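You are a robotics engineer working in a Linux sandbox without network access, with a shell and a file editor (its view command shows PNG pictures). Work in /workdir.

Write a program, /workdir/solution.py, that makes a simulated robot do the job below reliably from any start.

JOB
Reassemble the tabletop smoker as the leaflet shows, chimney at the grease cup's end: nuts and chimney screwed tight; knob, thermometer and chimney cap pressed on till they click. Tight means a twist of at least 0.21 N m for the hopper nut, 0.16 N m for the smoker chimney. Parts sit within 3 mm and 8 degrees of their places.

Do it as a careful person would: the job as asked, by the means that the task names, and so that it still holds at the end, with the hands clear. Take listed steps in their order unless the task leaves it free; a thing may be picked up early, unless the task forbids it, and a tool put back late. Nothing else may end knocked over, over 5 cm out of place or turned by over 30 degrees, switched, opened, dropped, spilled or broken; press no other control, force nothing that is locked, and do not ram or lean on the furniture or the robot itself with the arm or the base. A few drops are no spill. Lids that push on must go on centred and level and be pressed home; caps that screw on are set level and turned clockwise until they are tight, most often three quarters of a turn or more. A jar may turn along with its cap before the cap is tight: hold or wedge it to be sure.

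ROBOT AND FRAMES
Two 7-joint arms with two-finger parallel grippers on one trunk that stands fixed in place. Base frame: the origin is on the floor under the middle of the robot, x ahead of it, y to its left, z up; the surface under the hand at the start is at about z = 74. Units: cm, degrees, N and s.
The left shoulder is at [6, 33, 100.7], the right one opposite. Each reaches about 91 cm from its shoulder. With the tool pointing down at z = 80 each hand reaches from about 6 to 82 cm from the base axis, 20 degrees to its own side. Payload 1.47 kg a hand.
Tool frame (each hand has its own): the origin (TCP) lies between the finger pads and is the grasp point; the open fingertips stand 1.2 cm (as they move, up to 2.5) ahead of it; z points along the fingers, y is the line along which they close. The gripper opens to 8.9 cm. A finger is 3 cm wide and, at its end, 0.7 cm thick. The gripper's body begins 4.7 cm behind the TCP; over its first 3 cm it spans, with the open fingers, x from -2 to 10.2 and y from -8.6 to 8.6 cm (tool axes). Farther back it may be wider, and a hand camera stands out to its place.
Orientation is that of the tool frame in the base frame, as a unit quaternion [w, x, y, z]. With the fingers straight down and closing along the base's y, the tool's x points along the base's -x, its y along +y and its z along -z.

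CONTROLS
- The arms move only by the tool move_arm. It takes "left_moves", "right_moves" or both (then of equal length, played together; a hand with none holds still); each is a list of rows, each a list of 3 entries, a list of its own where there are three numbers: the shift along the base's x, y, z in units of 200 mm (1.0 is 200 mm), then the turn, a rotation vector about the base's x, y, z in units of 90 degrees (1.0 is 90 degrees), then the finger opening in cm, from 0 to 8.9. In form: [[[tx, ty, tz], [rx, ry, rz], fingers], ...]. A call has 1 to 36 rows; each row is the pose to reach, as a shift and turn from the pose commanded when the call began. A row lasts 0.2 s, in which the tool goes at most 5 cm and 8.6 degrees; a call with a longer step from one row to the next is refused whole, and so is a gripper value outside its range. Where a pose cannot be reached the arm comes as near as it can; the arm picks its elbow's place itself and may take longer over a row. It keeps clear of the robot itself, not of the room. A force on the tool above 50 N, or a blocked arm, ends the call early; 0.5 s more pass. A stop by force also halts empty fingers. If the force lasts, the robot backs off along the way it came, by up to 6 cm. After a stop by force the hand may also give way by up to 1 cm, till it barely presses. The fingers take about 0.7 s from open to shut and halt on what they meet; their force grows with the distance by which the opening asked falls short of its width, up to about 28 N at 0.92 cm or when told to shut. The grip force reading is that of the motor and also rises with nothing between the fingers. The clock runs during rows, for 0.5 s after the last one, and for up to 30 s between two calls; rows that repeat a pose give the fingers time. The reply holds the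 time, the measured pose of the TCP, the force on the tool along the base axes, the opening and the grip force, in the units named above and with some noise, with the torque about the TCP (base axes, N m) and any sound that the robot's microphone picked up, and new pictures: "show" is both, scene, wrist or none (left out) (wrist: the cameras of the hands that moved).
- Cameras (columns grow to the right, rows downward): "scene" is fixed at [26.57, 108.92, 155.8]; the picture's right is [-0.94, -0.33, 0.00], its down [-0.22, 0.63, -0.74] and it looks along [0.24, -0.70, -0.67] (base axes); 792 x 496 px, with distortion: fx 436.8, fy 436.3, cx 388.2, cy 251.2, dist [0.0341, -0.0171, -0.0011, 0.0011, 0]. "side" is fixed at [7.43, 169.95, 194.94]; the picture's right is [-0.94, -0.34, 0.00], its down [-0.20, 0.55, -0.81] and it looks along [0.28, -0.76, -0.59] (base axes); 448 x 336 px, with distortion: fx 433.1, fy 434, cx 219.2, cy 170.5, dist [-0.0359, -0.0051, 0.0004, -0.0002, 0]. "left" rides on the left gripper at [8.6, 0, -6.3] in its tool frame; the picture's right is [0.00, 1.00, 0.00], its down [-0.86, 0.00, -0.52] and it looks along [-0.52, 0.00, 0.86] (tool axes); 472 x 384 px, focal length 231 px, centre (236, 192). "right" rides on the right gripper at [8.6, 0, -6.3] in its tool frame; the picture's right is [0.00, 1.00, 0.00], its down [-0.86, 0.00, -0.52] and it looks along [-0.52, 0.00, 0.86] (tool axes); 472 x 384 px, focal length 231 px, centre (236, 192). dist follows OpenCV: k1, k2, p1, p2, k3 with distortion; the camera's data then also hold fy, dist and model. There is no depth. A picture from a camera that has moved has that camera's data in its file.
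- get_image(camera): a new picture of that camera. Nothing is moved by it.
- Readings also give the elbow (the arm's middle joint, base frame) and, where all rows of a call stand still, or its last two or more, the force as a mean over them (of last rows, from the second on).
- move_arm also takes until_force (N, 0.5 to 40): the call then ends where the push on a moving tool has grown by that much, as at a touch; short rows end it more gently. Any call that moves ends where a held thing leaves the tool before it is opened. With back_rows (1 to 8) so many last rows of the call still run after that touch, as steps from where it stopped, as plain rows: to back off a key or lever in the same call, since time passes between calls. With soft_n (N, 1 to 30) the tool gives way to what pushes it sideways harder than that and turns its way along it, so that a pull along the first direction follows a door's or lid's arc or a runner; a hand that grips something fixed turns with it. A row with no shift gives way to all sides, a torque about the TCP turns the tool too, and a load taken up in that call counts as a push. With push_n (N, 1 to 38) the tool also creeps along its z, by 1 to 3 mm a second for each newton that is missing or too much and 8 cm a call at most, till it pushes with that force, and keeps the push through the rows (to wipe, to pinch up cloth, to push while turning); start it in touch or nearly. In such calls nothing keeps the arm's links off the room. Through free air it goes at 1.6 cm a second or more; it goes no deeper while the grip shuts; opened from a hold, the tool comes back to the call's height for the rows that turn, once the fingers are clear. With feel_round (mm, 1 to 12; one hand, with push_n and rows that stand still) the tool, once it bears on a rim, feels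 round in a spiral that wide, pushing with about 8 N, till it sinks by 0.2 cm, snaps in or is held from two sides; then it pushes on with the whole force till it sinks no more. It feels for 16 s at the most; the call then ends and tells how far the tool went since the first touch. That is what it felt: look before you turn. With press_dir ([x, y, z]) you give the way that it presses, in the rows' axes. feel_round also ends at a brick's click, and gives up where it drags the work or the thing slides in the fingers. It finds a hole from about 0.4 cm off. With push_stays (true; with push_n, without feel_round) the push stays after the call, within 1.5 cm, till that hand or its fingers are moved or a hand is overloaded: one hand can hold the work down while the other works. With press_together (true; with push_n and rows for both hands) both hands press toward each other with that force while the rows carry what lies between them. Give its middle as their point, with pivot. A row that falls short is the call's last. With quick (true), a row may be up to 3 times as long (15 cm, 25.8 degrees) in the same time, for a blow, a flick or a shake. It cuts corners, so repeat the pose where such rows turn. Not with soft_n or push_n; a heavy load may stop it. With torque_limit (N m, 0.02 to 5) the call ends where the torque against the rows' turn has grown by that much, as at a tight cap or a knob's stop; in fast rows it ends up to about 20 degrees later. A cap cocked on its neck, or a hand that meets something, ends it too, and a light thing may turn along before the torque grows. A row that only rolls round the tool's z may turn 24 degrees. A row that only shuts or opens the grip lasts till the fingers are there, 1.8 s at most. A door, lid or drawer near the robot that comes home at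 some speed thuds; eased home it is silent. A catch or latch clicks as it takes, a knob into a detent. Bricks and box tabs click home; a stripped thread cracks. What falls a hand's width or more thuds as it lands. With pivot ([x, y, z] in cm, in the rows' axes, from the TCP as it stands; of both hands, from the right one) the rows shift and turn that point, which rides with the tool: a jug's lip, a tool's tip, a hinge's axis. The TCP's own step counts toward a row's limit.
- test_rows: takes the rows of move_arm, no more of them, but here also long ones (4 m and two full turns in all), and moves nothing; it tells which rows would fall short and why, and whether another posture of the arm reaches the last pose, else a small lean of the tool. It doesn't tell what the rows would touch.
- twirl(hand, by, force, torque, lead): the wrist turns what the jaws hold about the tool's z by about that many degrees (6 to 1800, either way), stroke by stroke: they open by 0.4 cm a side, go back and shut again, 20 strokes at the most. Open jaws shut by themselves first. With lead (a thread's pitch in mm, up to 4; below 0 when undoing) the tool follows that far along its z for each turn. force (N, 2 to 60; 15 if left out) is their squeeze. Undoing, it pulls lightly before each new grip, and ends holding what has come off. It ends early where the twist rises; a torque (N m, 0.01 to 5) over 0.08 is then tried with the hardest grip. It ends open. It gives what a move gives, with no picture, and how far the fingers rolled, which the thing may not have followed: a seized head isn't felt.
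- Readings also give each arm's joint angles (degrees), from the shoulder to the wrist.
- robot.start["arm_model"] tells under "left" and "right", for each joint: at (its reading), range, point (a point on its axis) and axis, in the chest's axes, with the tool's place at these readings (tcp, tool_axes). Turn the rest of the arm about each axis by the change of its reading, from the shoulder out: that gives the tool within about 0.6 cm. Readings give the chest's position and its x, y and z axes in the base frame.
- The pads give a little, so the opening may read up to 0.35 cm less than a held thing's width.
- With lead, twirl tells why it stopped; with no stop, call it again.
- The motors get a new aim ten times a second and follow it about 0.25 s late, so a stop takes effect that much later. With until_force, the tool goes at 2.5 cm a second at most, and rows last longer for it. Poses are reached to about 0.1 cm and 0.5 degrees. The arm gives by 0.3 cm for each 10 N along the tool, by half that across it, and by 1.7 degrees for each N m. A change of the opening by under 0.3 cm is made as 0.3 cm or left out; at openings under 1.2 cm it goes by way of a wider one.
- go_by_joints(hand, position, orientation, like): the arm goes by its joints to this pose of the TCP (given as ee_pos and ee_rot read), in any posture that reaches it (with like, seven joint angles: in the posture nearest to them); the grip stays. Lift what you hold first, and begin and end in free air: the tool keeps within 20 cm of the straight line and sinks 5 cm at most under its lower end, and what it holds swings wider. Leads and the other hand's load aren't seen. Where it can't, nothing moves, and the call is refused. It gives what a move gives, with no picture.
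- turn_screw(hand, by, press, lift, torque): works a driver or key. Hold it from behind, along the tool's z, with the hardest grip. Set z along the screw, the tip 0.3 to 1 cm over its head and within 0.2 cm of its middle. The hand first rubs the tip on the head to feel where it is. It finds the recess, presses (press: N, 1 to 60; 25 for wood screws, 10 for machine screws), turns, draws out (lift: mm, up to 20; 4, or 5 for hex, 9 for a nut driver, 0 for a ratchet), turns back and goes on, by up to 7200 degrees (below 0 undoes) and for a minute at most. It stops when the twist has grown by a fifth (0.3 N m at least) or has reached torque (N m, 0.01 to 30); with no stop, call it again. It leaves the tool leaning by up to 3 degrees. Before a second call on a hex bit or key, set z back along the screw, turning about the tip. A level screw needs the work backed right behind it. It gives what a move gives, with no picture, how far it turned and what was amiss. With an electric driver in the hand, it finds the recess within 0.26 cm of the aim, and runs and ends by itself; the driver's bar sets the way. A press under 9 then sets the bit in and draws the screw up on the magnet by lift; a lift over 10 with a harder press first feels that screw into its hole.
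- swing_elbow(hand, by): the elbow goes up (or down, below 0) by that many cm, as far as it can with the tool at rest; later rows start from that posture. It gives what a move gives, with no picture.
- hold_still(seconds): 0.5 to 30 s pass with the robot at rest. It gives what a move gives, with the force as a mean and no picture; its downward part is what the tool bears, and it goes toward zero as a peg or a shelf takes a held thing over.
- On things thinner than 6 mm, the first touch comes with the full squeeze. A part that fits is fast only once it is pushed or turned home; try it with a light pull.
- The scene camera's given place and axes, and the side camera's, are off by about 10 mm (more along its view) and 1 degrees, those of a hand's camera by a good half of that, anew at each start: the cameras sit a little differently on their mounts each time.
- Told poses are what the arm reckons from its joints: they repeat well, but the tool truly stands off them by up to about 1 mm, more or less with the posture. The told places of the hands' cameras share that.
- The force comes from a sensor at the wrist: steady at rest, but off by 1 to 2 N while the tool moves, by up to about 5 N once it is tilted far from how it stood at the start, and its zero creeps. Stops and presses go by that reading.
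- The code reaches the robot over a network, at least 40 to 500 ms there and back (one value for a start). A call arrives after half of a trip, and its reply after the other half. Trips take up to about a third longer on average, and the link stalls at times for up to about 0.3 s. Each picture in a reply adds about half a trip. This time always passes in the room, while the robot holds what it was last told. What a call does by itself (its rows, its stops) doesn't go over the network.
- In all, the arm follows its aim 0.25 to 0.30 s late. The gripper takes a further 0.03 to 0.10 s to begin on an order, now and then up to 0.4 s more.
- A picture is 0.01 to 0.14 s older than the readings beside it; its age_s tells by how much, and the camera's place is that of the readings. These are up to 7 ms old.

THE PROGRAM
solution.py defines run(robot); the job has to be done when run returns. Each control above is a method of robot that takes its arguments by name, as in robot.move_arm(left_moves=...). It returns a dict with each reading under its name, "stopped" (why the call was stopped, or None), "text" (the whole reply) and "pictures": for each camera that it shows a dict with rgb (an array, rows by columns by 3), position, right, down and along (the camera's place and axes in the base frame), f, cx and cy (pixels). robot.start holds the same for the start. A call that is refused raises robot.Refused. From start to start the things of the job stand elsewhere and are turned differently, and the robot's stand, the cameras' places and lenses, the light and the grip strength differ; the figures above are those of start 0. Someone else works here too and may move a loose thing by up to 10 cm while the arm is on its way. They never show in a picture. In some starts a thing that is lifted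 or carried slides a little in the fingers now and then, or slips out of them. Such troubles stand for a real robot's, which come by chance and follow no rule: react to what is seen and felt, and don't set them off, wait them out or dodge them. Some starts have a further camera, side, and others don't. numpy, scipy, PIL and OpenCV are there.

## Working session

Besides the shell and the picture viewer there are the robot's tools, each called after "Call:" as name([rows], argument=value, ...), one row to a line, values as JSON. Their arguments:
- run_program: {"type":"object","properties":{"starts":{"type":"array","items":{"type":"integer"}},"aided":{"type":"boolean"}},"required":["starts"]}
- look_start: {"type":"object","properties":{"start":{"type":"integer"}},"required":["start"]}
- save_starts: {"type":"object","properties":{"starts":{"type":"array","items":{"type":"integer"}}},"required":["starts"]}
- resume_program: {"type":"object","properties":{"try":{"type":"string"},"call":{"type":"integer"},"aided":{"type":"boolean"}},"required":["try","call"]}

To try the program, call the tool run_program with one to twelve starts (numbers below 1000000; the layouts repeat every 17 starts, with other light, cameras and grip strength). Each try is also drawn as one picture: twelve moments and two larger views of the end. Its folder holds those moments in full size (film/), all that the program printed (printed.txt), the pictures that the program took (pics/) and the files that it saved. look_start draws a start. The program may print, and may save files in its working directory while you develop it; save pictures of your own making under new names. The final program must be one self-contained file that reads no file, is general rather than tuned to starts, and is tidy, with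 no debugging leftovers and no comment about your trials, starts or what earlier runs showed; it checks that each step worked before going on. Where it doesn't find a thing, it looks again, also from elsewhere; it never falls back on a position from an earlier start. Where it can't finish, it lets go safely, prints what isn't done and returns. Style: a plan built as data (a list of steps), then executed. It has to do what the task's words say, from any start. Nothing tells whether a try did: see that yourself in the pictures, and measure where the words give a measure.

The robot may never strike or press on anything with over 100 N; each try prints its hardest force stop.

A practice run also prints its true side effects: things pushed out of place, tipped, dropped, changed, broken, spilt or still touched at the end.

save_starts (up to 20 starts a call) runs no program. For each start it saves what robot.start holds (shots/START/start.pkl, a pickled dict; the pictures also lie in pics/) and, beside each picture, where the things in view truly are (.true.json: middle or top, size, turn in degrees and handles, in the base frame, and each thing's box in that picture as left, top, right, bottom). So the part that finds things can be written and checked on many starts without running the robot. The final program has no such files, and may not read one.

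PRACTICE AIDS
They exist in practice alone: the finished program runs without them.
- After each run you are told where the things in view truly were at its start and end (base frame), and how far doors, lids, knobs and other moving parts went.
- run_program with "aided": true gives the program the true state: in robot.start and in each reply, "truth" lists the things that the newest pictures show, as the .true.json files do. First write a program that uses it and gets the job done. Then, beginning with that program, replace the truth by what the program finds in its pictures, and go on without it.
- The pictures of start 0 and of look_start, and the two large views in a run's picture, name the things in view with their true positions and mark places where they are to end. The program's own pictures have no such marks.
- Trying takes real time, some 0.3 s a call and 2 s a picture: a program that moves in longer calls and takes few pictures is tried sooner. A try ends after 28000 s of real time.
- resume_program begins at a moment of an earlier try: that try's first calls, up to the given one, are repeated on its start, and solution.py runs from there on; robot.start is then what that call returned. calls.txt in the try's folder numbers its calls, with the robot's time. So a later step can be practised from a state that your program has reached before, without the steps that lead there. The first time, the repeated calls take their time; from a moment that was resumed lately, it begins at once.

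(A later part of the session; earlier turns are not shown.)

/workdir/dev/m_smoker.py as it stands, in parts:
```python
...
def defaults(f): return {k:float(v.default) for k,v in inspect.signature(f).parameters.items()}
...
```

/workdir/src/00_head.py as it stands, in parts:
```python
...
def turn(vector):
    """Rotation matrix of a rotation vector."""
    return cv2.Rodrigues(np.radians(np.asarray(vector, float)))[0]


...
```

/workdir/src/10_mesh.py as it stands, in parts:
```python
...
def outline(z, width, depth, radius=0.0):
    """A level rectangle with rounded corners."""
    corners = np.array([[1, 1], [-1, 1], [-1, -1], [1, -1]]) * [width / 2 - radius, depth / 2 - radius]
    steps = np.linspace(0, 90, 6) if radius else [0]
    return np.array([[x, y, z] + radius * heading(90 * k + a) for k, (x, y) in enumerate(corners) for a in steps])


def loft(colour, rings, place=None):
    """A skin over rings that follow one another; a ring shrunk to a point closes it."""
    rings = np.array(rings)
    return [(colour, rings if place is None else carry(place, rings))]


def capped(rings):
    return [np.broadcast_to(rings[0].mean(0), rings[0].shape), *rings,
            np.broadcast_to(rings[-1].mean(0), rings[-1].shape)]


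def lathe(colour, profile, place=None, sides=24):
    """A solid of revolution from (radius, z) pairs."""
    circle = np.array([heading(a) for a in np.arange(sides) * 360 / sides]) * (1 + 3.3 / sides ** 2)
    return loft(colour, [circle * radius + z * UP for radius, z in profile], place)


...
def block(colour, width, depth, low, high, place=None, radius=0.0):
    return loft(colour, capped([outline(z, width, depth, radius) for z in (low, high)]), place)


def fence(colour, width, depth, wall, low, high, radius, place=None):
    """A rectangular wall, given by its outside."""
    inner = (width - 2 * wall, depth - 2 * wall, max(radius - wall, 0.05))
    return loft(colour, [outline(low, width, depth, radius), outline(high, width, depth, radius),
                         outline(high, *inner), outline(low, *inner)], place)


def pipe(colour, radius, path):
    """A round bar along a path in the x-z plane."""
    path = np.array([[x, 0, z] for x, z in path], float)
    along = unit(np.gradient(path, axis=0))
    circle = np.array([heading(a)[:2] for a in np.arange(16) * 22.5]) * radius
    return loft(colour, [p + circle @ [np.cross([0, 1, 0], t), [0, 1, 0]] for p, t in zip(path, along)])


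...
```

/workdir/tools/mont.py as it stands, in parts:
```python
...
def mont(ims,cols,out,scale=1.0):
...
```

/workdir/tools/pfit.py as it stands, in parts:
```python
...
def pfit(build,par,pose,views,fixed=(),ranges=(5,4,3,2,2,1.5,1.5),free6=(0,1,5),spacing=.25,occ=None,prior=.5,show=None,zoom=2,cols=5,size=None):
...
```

View /workdir/v/a.png

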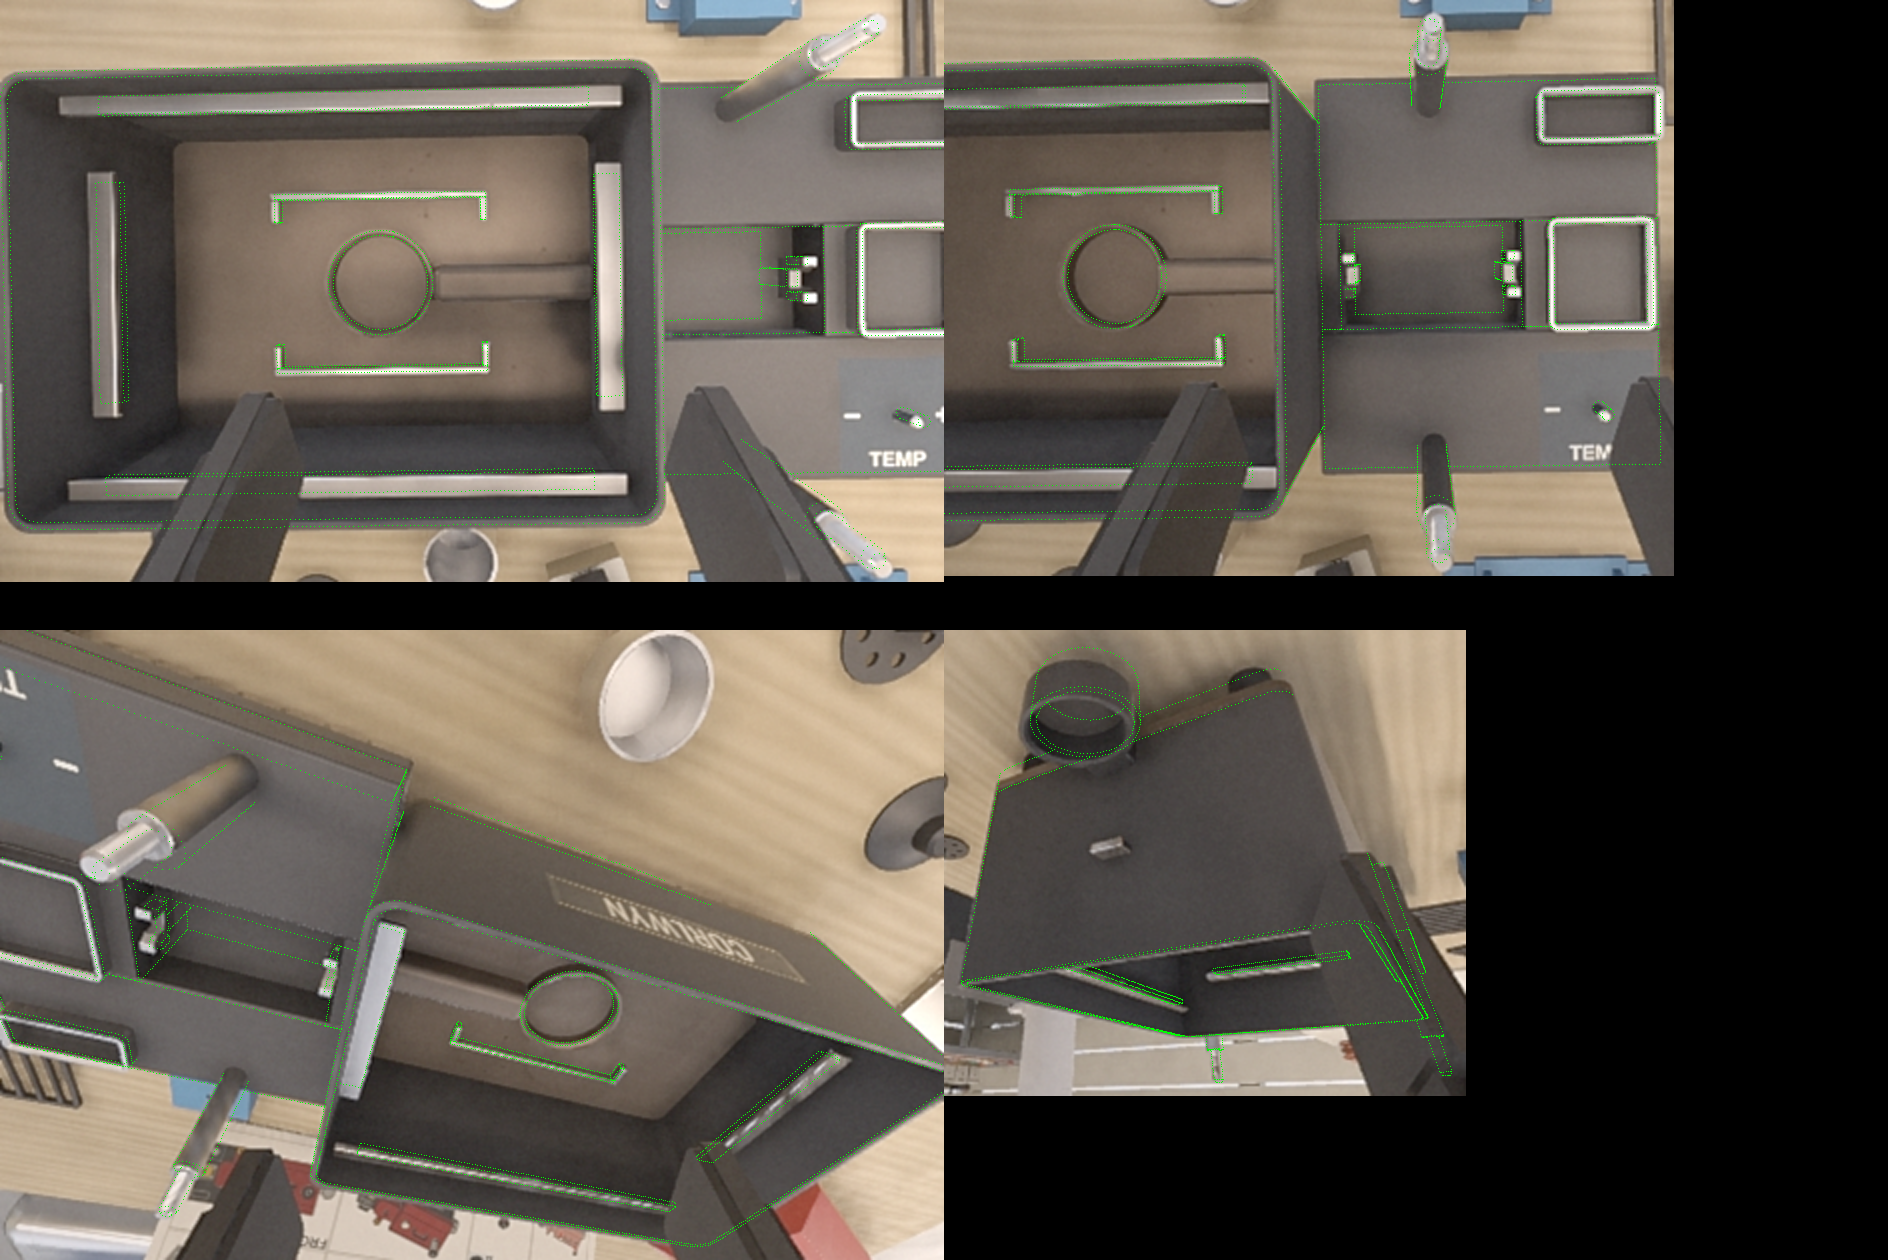

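```bash
cd /workdir; cat > dev/t.py <<'E'
from dev.m_smoker import *
p=defaults(smoker); p.update(L=27,Wd=19,wall=.4,lz=11.5,lw=.8,ll=24.8,ez=9.4,el=12,dz=7.1,dw=21,dx0=13.5,dx1=31.5,sr=.7,sx=19.25,sy=9.1,clo=1.9,cz=4.2,cx=-16.4,blo=2,bx=4.6,bz=5.8,bz2=6.5,tw=5.8,t0=14.5,t1=24.3,rl=12.9,dlo=2.5)
vs=SM+B[28:31]
par,pose,ims=pfit(smoker,p,at(60.1,18.9,74,-90),vs,ranges=(4,3,2,2,1.5,1.5,1.2,1.2),spacing=.4)
par,pose,ims=pfit(smoker,par,pose,vs,ranges=(1.5,1.2,1.2),spacing=.25,free6=(0,1,3,4,5))
par2,pose2,ims2=pfit(smoker,par,pose,C[35:38]+C[27:29],ranges=(3,2,1.5,1.2,1.2),spacing=.2,free6=(0,1,5),prior=.1)
mont([ims[3],ims[19],ims2[1],ims2[2]],2,'v/a.png')
E
python3 -m dev.t
```

```text
pose [60.05 18.94 74.  ] -90.0 tilt 0.0 rms 0.28 L=26.63 Wd=18.61 wall=0.36 H=13.47 rad=1.17 fl=3.54 lz=11.63 lw=0.75 ll=24.71 ez=9.47 ew=1.16 el=11.96 rl=13.14 rw=11.16 rz=3.56 rt=0.34 rr=3.05 ri=3.05 rh=3.47 dx0=13.35 dx1=31.75 dw=21.45 dz=6.95 dlo=3.85? mx=28.29 mw=5.47 md=5.85 mz=8.02 mt=0.25 fx=28.18 fy=8.21 fw=6.20? fd=2.86 fz=8.23 kx=28.30? ky=-7.30 kr=0.27 kz=8.11? sx=19.49 sy=9.21 sr=0.68 sz=13.92 tr=0.40 tz=16.28 cx=-16.75 cr=2.71 ct=0.33 cz=4.47 clo=2.36 tw=6.19 t0=14.44 t1=24.57 blo=2.28 bx=4.52 bz=5.47? by=1.00 bz2=6.67
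pose [60.05 18.93 74.  ] -90.0 tilt 0.1 rms 0.28 L=26.63 Wd=18.60 wall=0.35 H=13.47 rad=1.17 fl=3.55 lz=11.63 lw=0.75 ll=24.71 ez=9.46 ew=1.17 el=11.96 rl=13.14 rw=11.16 rz=3.57 rt=0.34 rr=3.05 ri=3.05 rh=3.47 dx0=13.34 dx1=31.75 dw=21.45 dz=6.92 dlo=3.87 mx=28.29 mw=5.46 md=5.85 mz=7.99 mt=0.24 fx=28.17 fy=8.21 fw=6.18 fd=2.86 fz=8.19 kx=28.32 ky=-7.30 kr=0.28 kz=8.05? sx=19.49 sy=9.21 sr=0.68 sz=13.89 tr=0.40 tz=16.25 cx=-16.80 cr=2.69 ct=0.25 cz=4.58 clo=2.37 tw=6.20 t0=14.44 t1=24.56 blo=2.28 bx=4.52 bz=5.43 by=1.00 bz2=6.66
pose [59.88 18.94 74.  ] -89.9 tilt 0.1 rms 0.32 L=26.59? Wd=18.50 wall=0.35 H=13.31 rad=1.14 fl=3.48 lz=11.52 lw=0.74 ll=24.71? ez=9.38 ew=1.18 el=11.96? rl=13.13? rw=11.13 rz=3.47 rt=0.39 rr=3.05? ri=3.06? rh=3.47? dx0=13.35 dx1=31.74 dw=21.41 dz=6.76 dlo=4.11 mx=28.28 mw=5.43 md=5.80 mz=7.89 mt=0.19 fx=28.25 fy=8.30 fw=6.24 fd=2.80 fz=8.15 kx=28.28 ky=-7.30 kr=0.24 kz=8.04? sx=19.47 sy=9.19 sr=0.66 sz=13.89 tr=0.39 tz=16.20 cx=-16.80? cr=2.69? ct=0.25? cz=4.58? clo=2.37? tw=6.03 t0=14.44 t1=24.54 blo=2.28? bx=4.52 bz=5.41? by=1.00 bz2=6.61
```

View /workdir/v/a.png

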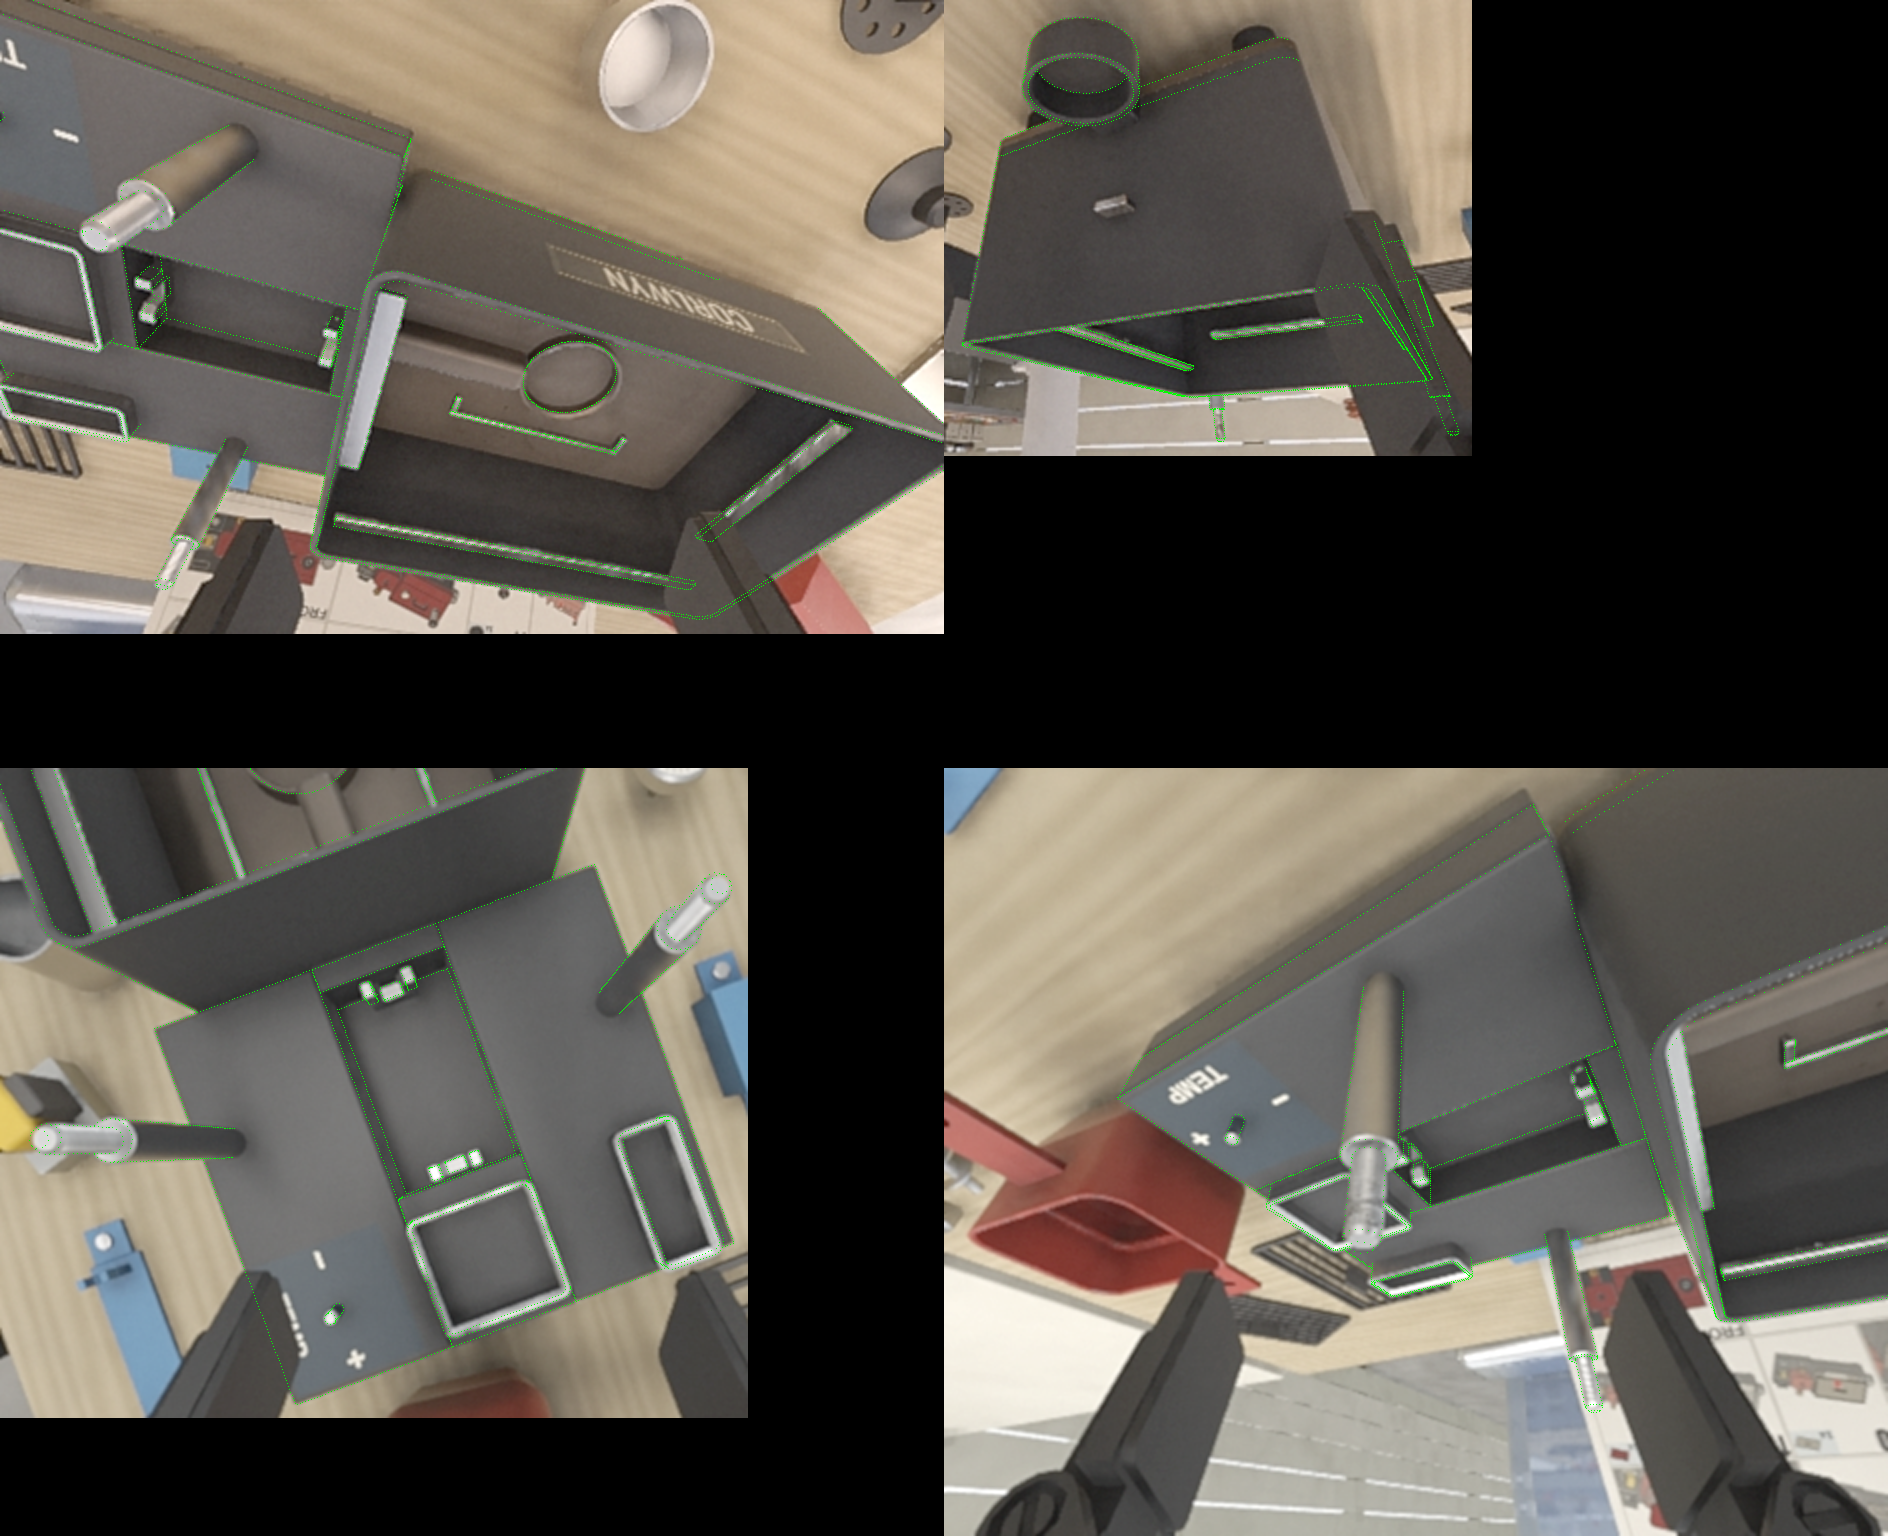

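```bash
cd /workdir; cat > dev/m_parts.py <<'E'
from tools.pfit import *
from dev.m_smoker import defaults
def motor(w=4.6,d=5.,h=1.4,cw=2.8,cd=4.4,ch=4.2,yw=4.2,yd=2.4,ylo=1.6,yh=4.6):
    return block('steel',w,d,0,h,radius=.2)+block('dark',cw,cd,h,ch,radius=.15)+block('yellow',yw,yd,ylo,yh,radius=.45)
def fan(w=5.6,d=2.,h=5.6): return block('dark',w,d,0,h,radius=.15)
def cup(r=2.2,h=4.8,t=.2,f=.3): return lathe('steel',[(0,0),(r,0),(r,h),(r-t,h),(r-t,f),(0,f)])
def pot(r=2.8,h=3.6,t=.25,f=.3): return cup(r,h,t,f)
def plate(r=2.45,t=.3,sr=.45,h=4.): return lathe('dark',[(0,0),(r,0),(r,t),(sr,t),(sr,h),(0,h)])
def cap(r=2.4,t=.2,z1=1.1,r1=.9,h=2.3): return lathe('dark',[(0,0),(r,0),(r,t),(r1,z1),(r1,h),(0,h)])
def baffle(w=12.,d=10.,h=4.8,t=.2,fl=3.8,ft=.3,fh=6.3):
    return block('steel',w,d,h-t,h)+block('steel',w,t,0,h-t,at(0,(d-t)/2))+block('steel',w,t,0,h-t,at(0,-(d-t)/2))+block('steel',fl,ft,h,fh)
def pan(w=25.3,d=15.6,h=.7,t=.2,f=.2,fl=5.,ft=.3,fh=1.9,rad=.8):
    return fence('steel',w,d,t,0,h,rad)+block('steel',w-.1,d-.1,0,f,radius=rad)+block('steel',fl,ft,f,fh)
def chimney(r=2.,h=7.2,t=.2,pr=.3,ph=9.3,hr=.55,hh=7.6):
    return lathe('steel',[(r-t,0),(r,0),(r,h),(r-t,h),(r-t,0)])+lathe('steel',[(hr,h-1),(hr,hh),(pr,hh),(pr,ph),(0,ph)])
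def hood(w=26.6,d=18.6,h1=3.,h2=7.,d2=10.,cx=9.3,cr=2.55,ci=2.1,ch=8.,tx=-9.,tr=.9,th=7.3,hx=4.,hr=.6,hz=10.3,w2=26.6):
    s=loft('red',capped([outline(0,w,d),outline(h1,w,d),outline(h2,w2,d2)]))
    s+=lathe('steel',[(cr,h2),(cr,ch),(ci,ch),(ci,h2)],at(cx))+lathe('steel',[(tr,h2),(tr,th),(.3,th),(.3,h2)],at(tx))
    s+=pipe('dark',hr,[(-hx,h2),(-hx,hz-1),(-hx+.3,hz-.3),(-hx+1,hz),(hx-1,hz),(hx-.3,hz-.3),(hx,hz-1),(hx,h2)])
    return s
def thermo(r=1.9,lo=2.4,h=3.2,sr=.25): return lathe('white',[(0,0),(sr,0),(sr,lo),(r,lo),(r,h),(0,h)])
def nut(r=1.42,h=1.3,ri=.42): return lathe('yellow',[(ri,0),(r,0),(r,h),(ri,h),(ri,0)])
def knob(r=1.48,h1=1.55,r2=1.3,h=1.8): return lathe('steel',[(0,0),(r,0),(r,h1),(r2,h),(0,h)])
def cover(w=11.2,d=9.2,lo=.5,h=.8,rad=1.8,kr=1.,kh=3.1,nr=.7,nh=2.): return block('red',w,d,lo,h,radius=rad)+lathe('dark',[(nr,h),(nr,nh),(kr,nh),(kr,kh),(0,kh)])
def guard(w=9.4,d=7.4,h=.3,t=.5,rad=.7,bw=.3,pitch=1.15,fl=3.,fh=2.4):
    s=fence('steel',w,d,t,0,h,rad)+block('steel',bw,fl,h,fh)
    for k in range(-3,4): s+=block('steel',bw,d-2*t,0,h,at(k*pitch))
    return s
def grate(w=12.6,d=17.5,h=.45,t=.5,rad=.7,bw=.4,pitch=1.5,fl=4.,fh=2.4):
    s=fence('dark',w,d,t,0,h,rad)+block('dark',bw,fl,h,fh)
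    for k in range(-3,4): s+=block('dark',bw,d-2*t,0,h,at(k*pitch))
    return s
def hopper(w=11.,d=9.,h=9.1,rad=1.8,t=.35,z1=3.5,bw=7.4,bd=5.,ez=7.3,et=.3,ew=3.,el=10.8,hy=9.2,hr=.55,lz=6.5,lw=1.):
    s=loft('red',[outline(0,bw-.6,bd-.6,.3),outline(0,bw,bd,.6),outline(z1,w,d,rad),outline(h,w,d,rad),outline(h,w-2*t,d-2*t,rad-t),outline(lz,w-2*t,d-2*t,rad-t),outline(lz,w-2*lw,d-2*lw,rad-lw),outline(z1,w-2*lw,d-2*lw,rad-lw),outline(0,bw-.6,bd-.6,.3)])
    for k in(1,-1): s+=block('red',ew,el-d/2,ez-et,ez,at(0,k*(el+d/2)/2))+lathe('wood',[(hr+.01,ez),(hr,ez+.02),(hr-.01,ez)],at(0,k*hy))
    return s
T=lambda S,t:[v for v in S if v.tag==t]
LY=turn([0,90,0])
JOBS=dict(motor=(motor,at(38.9,5.6,74,-162),[A[i] for i in(0,1,2,4,5)]),fan=(fan,at(34.5,31.6,74,-61),T(A,'fan')+[B[i] for i in (2,3,7)]),
 cup=(cup,at(43.5,14.3,74),[A[i] for i in(5,7,8,9,1)]),plate=(plate,at(37.4,24.5,74),[A[i] for i in(10,11,12)]+[B[1],B[2]]),cap=(cap,at(44,33,74),T(B,'cap')),pot=(pot,at(35.1,40.3,74),T(B,'pot')),
 baffle=(baffle,at(36.5,51.9,74,-176),T(B,'baffle')),pan=(pan,at(53,56.6,74,-86),T(B,'pan')),hood=(hood,at(87.6,59.6,74,59+180),T(B,'hood')),thermo=(thermo,at(78.8,9.5,74),T(B,'thermo')+[SM[i] for i in(10,13)]),
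 nut=(nut,at(38.8,-26.6,74),T(C,'nuts')),knob=(knob,at(51.9,-45.6,74),T(C,'knob')),cover=(cover,at(40.2,-46.1,74,168),T(C,'cover')),guard=(guard,at(60.6,-43.6,74,112),T(C,'guard')),
 grate=(grate,at(78.4,-22.4,74,-89),T(C,'grate')),hopper=(hopper,at(55.1,-21.6,74,-97),T(C,'hopper')))
def job(name,size=230,ranges=(6,5,4,3,2,2,1.5,1.5),fixed=(),**kw):
    f,pose,vs=JOBS[name]; p=defaults(f); p.update(kw); print(name,end=' ')
    return pfit(f,p,pose,vs,ranges=ranges,size=size,spacing=.15,fixed=fixed)[2][:5]
def pad(ims,n=5): return ims+[np.zeros((8,8,3),np.uint8)]*(n-len(ims))
if __name__=='__main__':
    print('cap',B[2].on(238,200,76),'thermo',[ (z,B[31].on(216,196,z).round(2),B[32].on(225,222,z).round(2)) for z in (76,77,78)])
    JOBS['cap']=(cap,at(*B[2].on(238,200,75.5)[:2],74),T(B,'cap'))
    ims=[]
    for n in ('motor','fan','cup','plate','cap','pot','nut','knob','cover','guard'): ims+=pad(job(n,190))
    mont(ims,10,'v/a.png')
E
python3 -m dev.m_parts
```

```text
cap [43.96445867 33.27297864 76.        ] thermo [(76, array([78.97, 11.79, 76.  ]), array([78.42, 11.84, 76.  ])), (77, array([78.64, 11.69, 77.  ]), array([78.46, 11.7 , 77.  ])), (78, array([78.3 , 11.59, 78.  ]), array([78.51, 11.57, 78.  ]))]
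motor pose [38.93  5.57 74.  ] -162.3 tilt 0.0 rms 0.32 w=4.61 d=5.02 h=1.79 cw=2.13 cd=3.94 ch=4.39 yw=4.03 yd=2.47 ylo=1.81 yh=4.29
fan pose [34.51 31.59 74.  ] -60.4 tilt 0.0 rms 0.29 w=5.52 d=1.88 h=5.52
cup pose [43.55 14.26 74.  ] -1.0 tilt 0.0 rms 0.32 r=2.19 h=4.78 t=0.23 f=0.64?
plate pose [37.42 24.41 74.  ] -3.9 tilt 0.0 rms 0.27 r=2.41 t=0.37 sr=0.49 h=3.89
cap pose [43.9  33.32 74.  ] -0.0 tilt 0.0 rms 0.24 r=2.60 t=0.04 z1=1.23 r1=0.98 h=2.36
pot pose [35.15 40.29 74.  ] -1.1 tilt 0.0 rms 0.4 r=2.78 h=3.50 t=0.25 f=0.38
nut pose [ 38.75 -26.66  74.  ] 1.8 tilt 0.0 rms 0.29 r=1.46 h=1.35 ri=0.39
knob pose [ 51.85 -45.59  74.  ] -1.7 tilt 0.0 rms 0.27 r=1.50 h1=-0.11 r2=1.30 h=1.67
cover pose [ 40.14 -46.14  74.  ] 168.5 tilt 0.0 rms 0.25 w=11.18 d=9.22 lo=0.66 h=0.65 rad=1.98 kr=1.18 kh=2.72 nr=0.90 nh=1.76
guard pose [ 60.56 -43.6   74.  ] 112.4 tilt 0.0 rms 0.32 w=9.42 d=7.45 h=0.21 t=0.53 rad=0.68 bw=0.39 pitch=1.18 fl=3.22 fh=2.17
```

View /workdir/v/a.png

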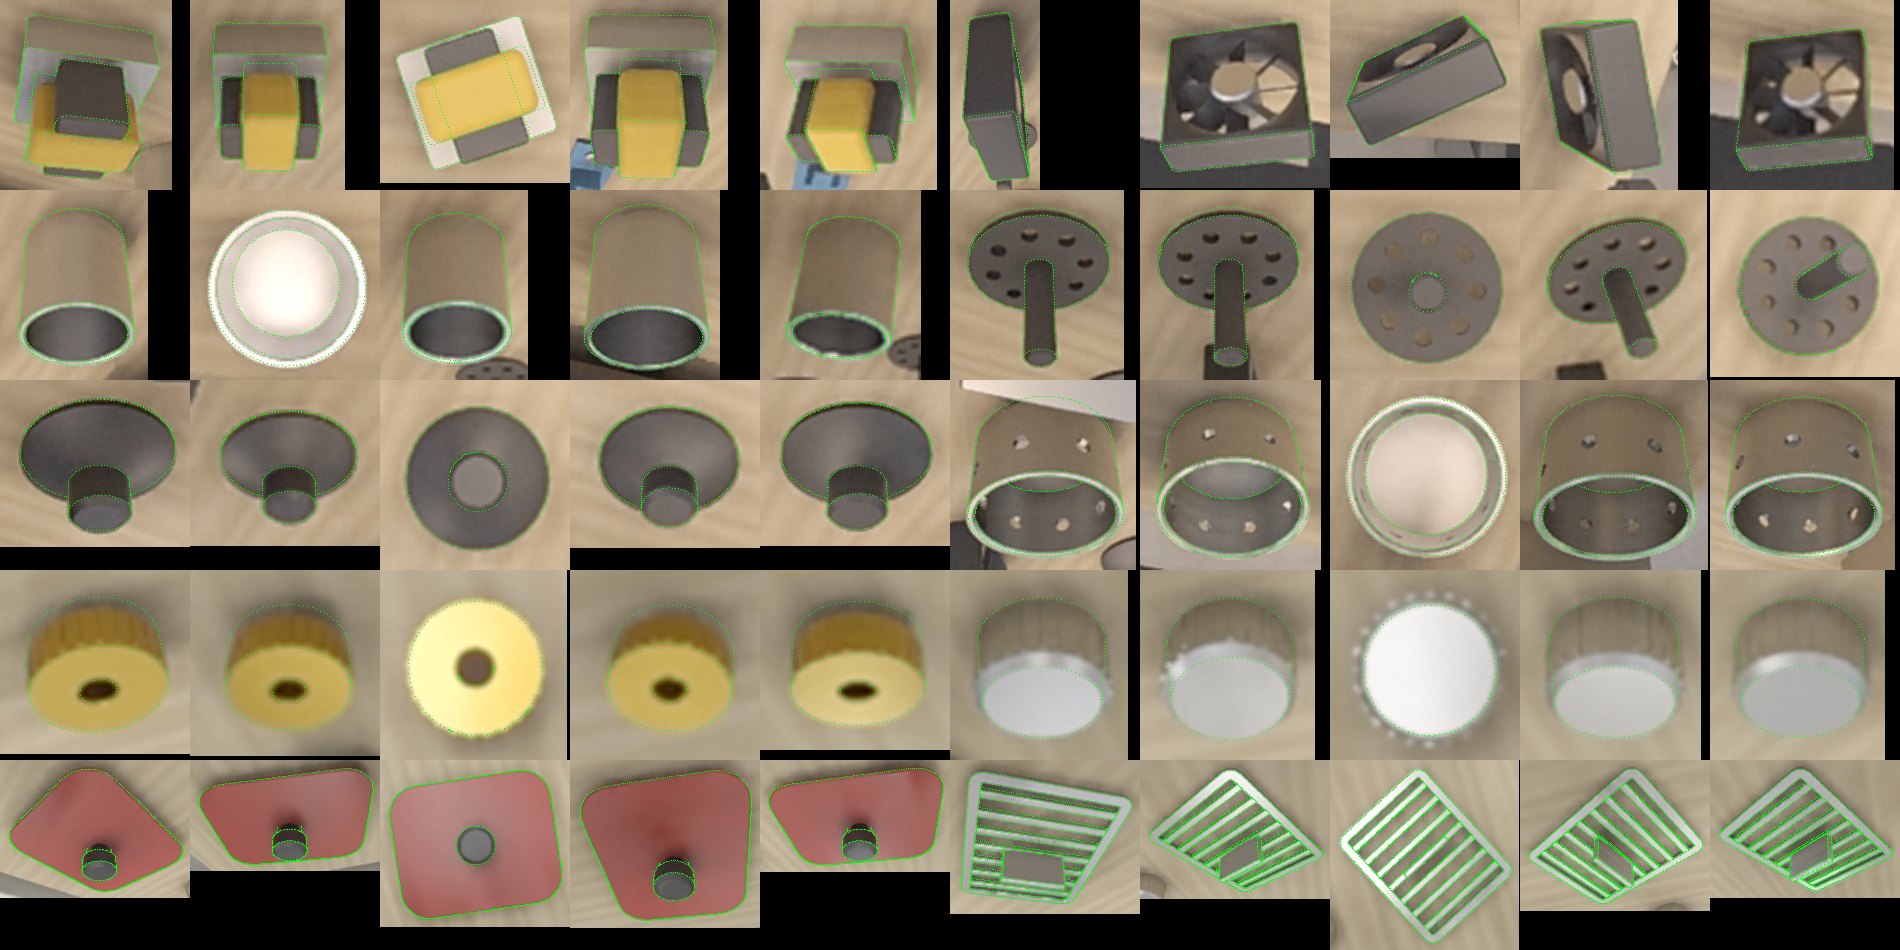

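```bash
cd /workdir; cat > dev/t.py <<'E'
from dev.m_parts import *
JOBS['thermo']=(thermo,at(78.5,11.65,74),T(B,'thermo')+[SM[i] for i in(10,13,3,6)])
ims=[]
for n in ('baffle','pan','grate','hopper'): ims+=pad(job(n,370))
ims+=job('hood',370,ranges=(10,8,6,5,4,3,2,2,1.5))+job('thermo',370,fixed=('sr',))[1:3]
mont(ims,5,'v/a.png')
print([B[17].on(u,v,76).round(2) for u,v in ((198,250),(272,200),(300,180))])
print([C[7].on(u,v,75.2).round(2) for u,v in ((173,190),(305,204))])
mont([cv2.resize(v.rgb[130:260,150:320,::-1],None,fx=3.6,fy=3.6,interpolation=cv2.INTER_CUBIC) for v in (C[5],C[7],C[6],B[15],B[17],B[19])],3,'v/b.png')
E
python3 -m dev.t
```

```text
baffle pose [36.53 51.85 74.  ] -175.9 tilt 0.0 rms 0.34 w=11.96 d=9.95 h=4.84 t=0.01 fl=4.01 ft=0.16 fh=6.13
pan pose [53.04 56.56 74.  ] -86.4 tilt 0.0 rms 0.34 w=25.31 d=15.64 h=0.82 t=0.23 f=0.26 fl=5.98? ft=0.20 fh=1.61 rad=0.82
grate pose [ 78.37 -22.39  74.  ] -89.2 tilt 0.0 rms 0.23 w=12.66 d=17.80 h=0.15 t=0.63 rad=0.78? bw=0.43 pitch=1.57 fl=3.54? fh=2.22?
hopper pose [ 55.07 -21.62  74.  ] -96.9 tilt 0.0 rms 0.33 w=10.99 d=8.98 h=8.89 rad=1.92 t=0.30 z1=4.09? bw=8.26? bd=6.60? ez=6.89 et=-0.01 ew=3.18 el=10.78 hy=9.18 hr=0.47 lz=5.93 lw=0.96
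hood pose [87.62 59.52 74.  ] -120.7 tilt 0.0 rms 0.22 w=26.43? d=18.55 h1=3.53 h2=6.72 d2=11.60 cx=9.41 cr=2.61 ci=2.61 ch=7.28? tx=-8.69? tr=0.31? th=7.12? hx=3.49 hr=0.64 hz=10.01 w2=26.53
thermo pose [78.53 11.6  74.  ] -0.5 tilt 0.0 rms 0.31 r=1.93 lo=3.84? h=3.90
[array([38.58, 73.18, 76.  ]), array([34.88, 68.24, 76.  ]), array([33.52, 66.31, 76.  ])]
[array([ 42.98, -33.  ,  75.2 ]), array([ 51.72, -37.27,  75.2 ])]
```

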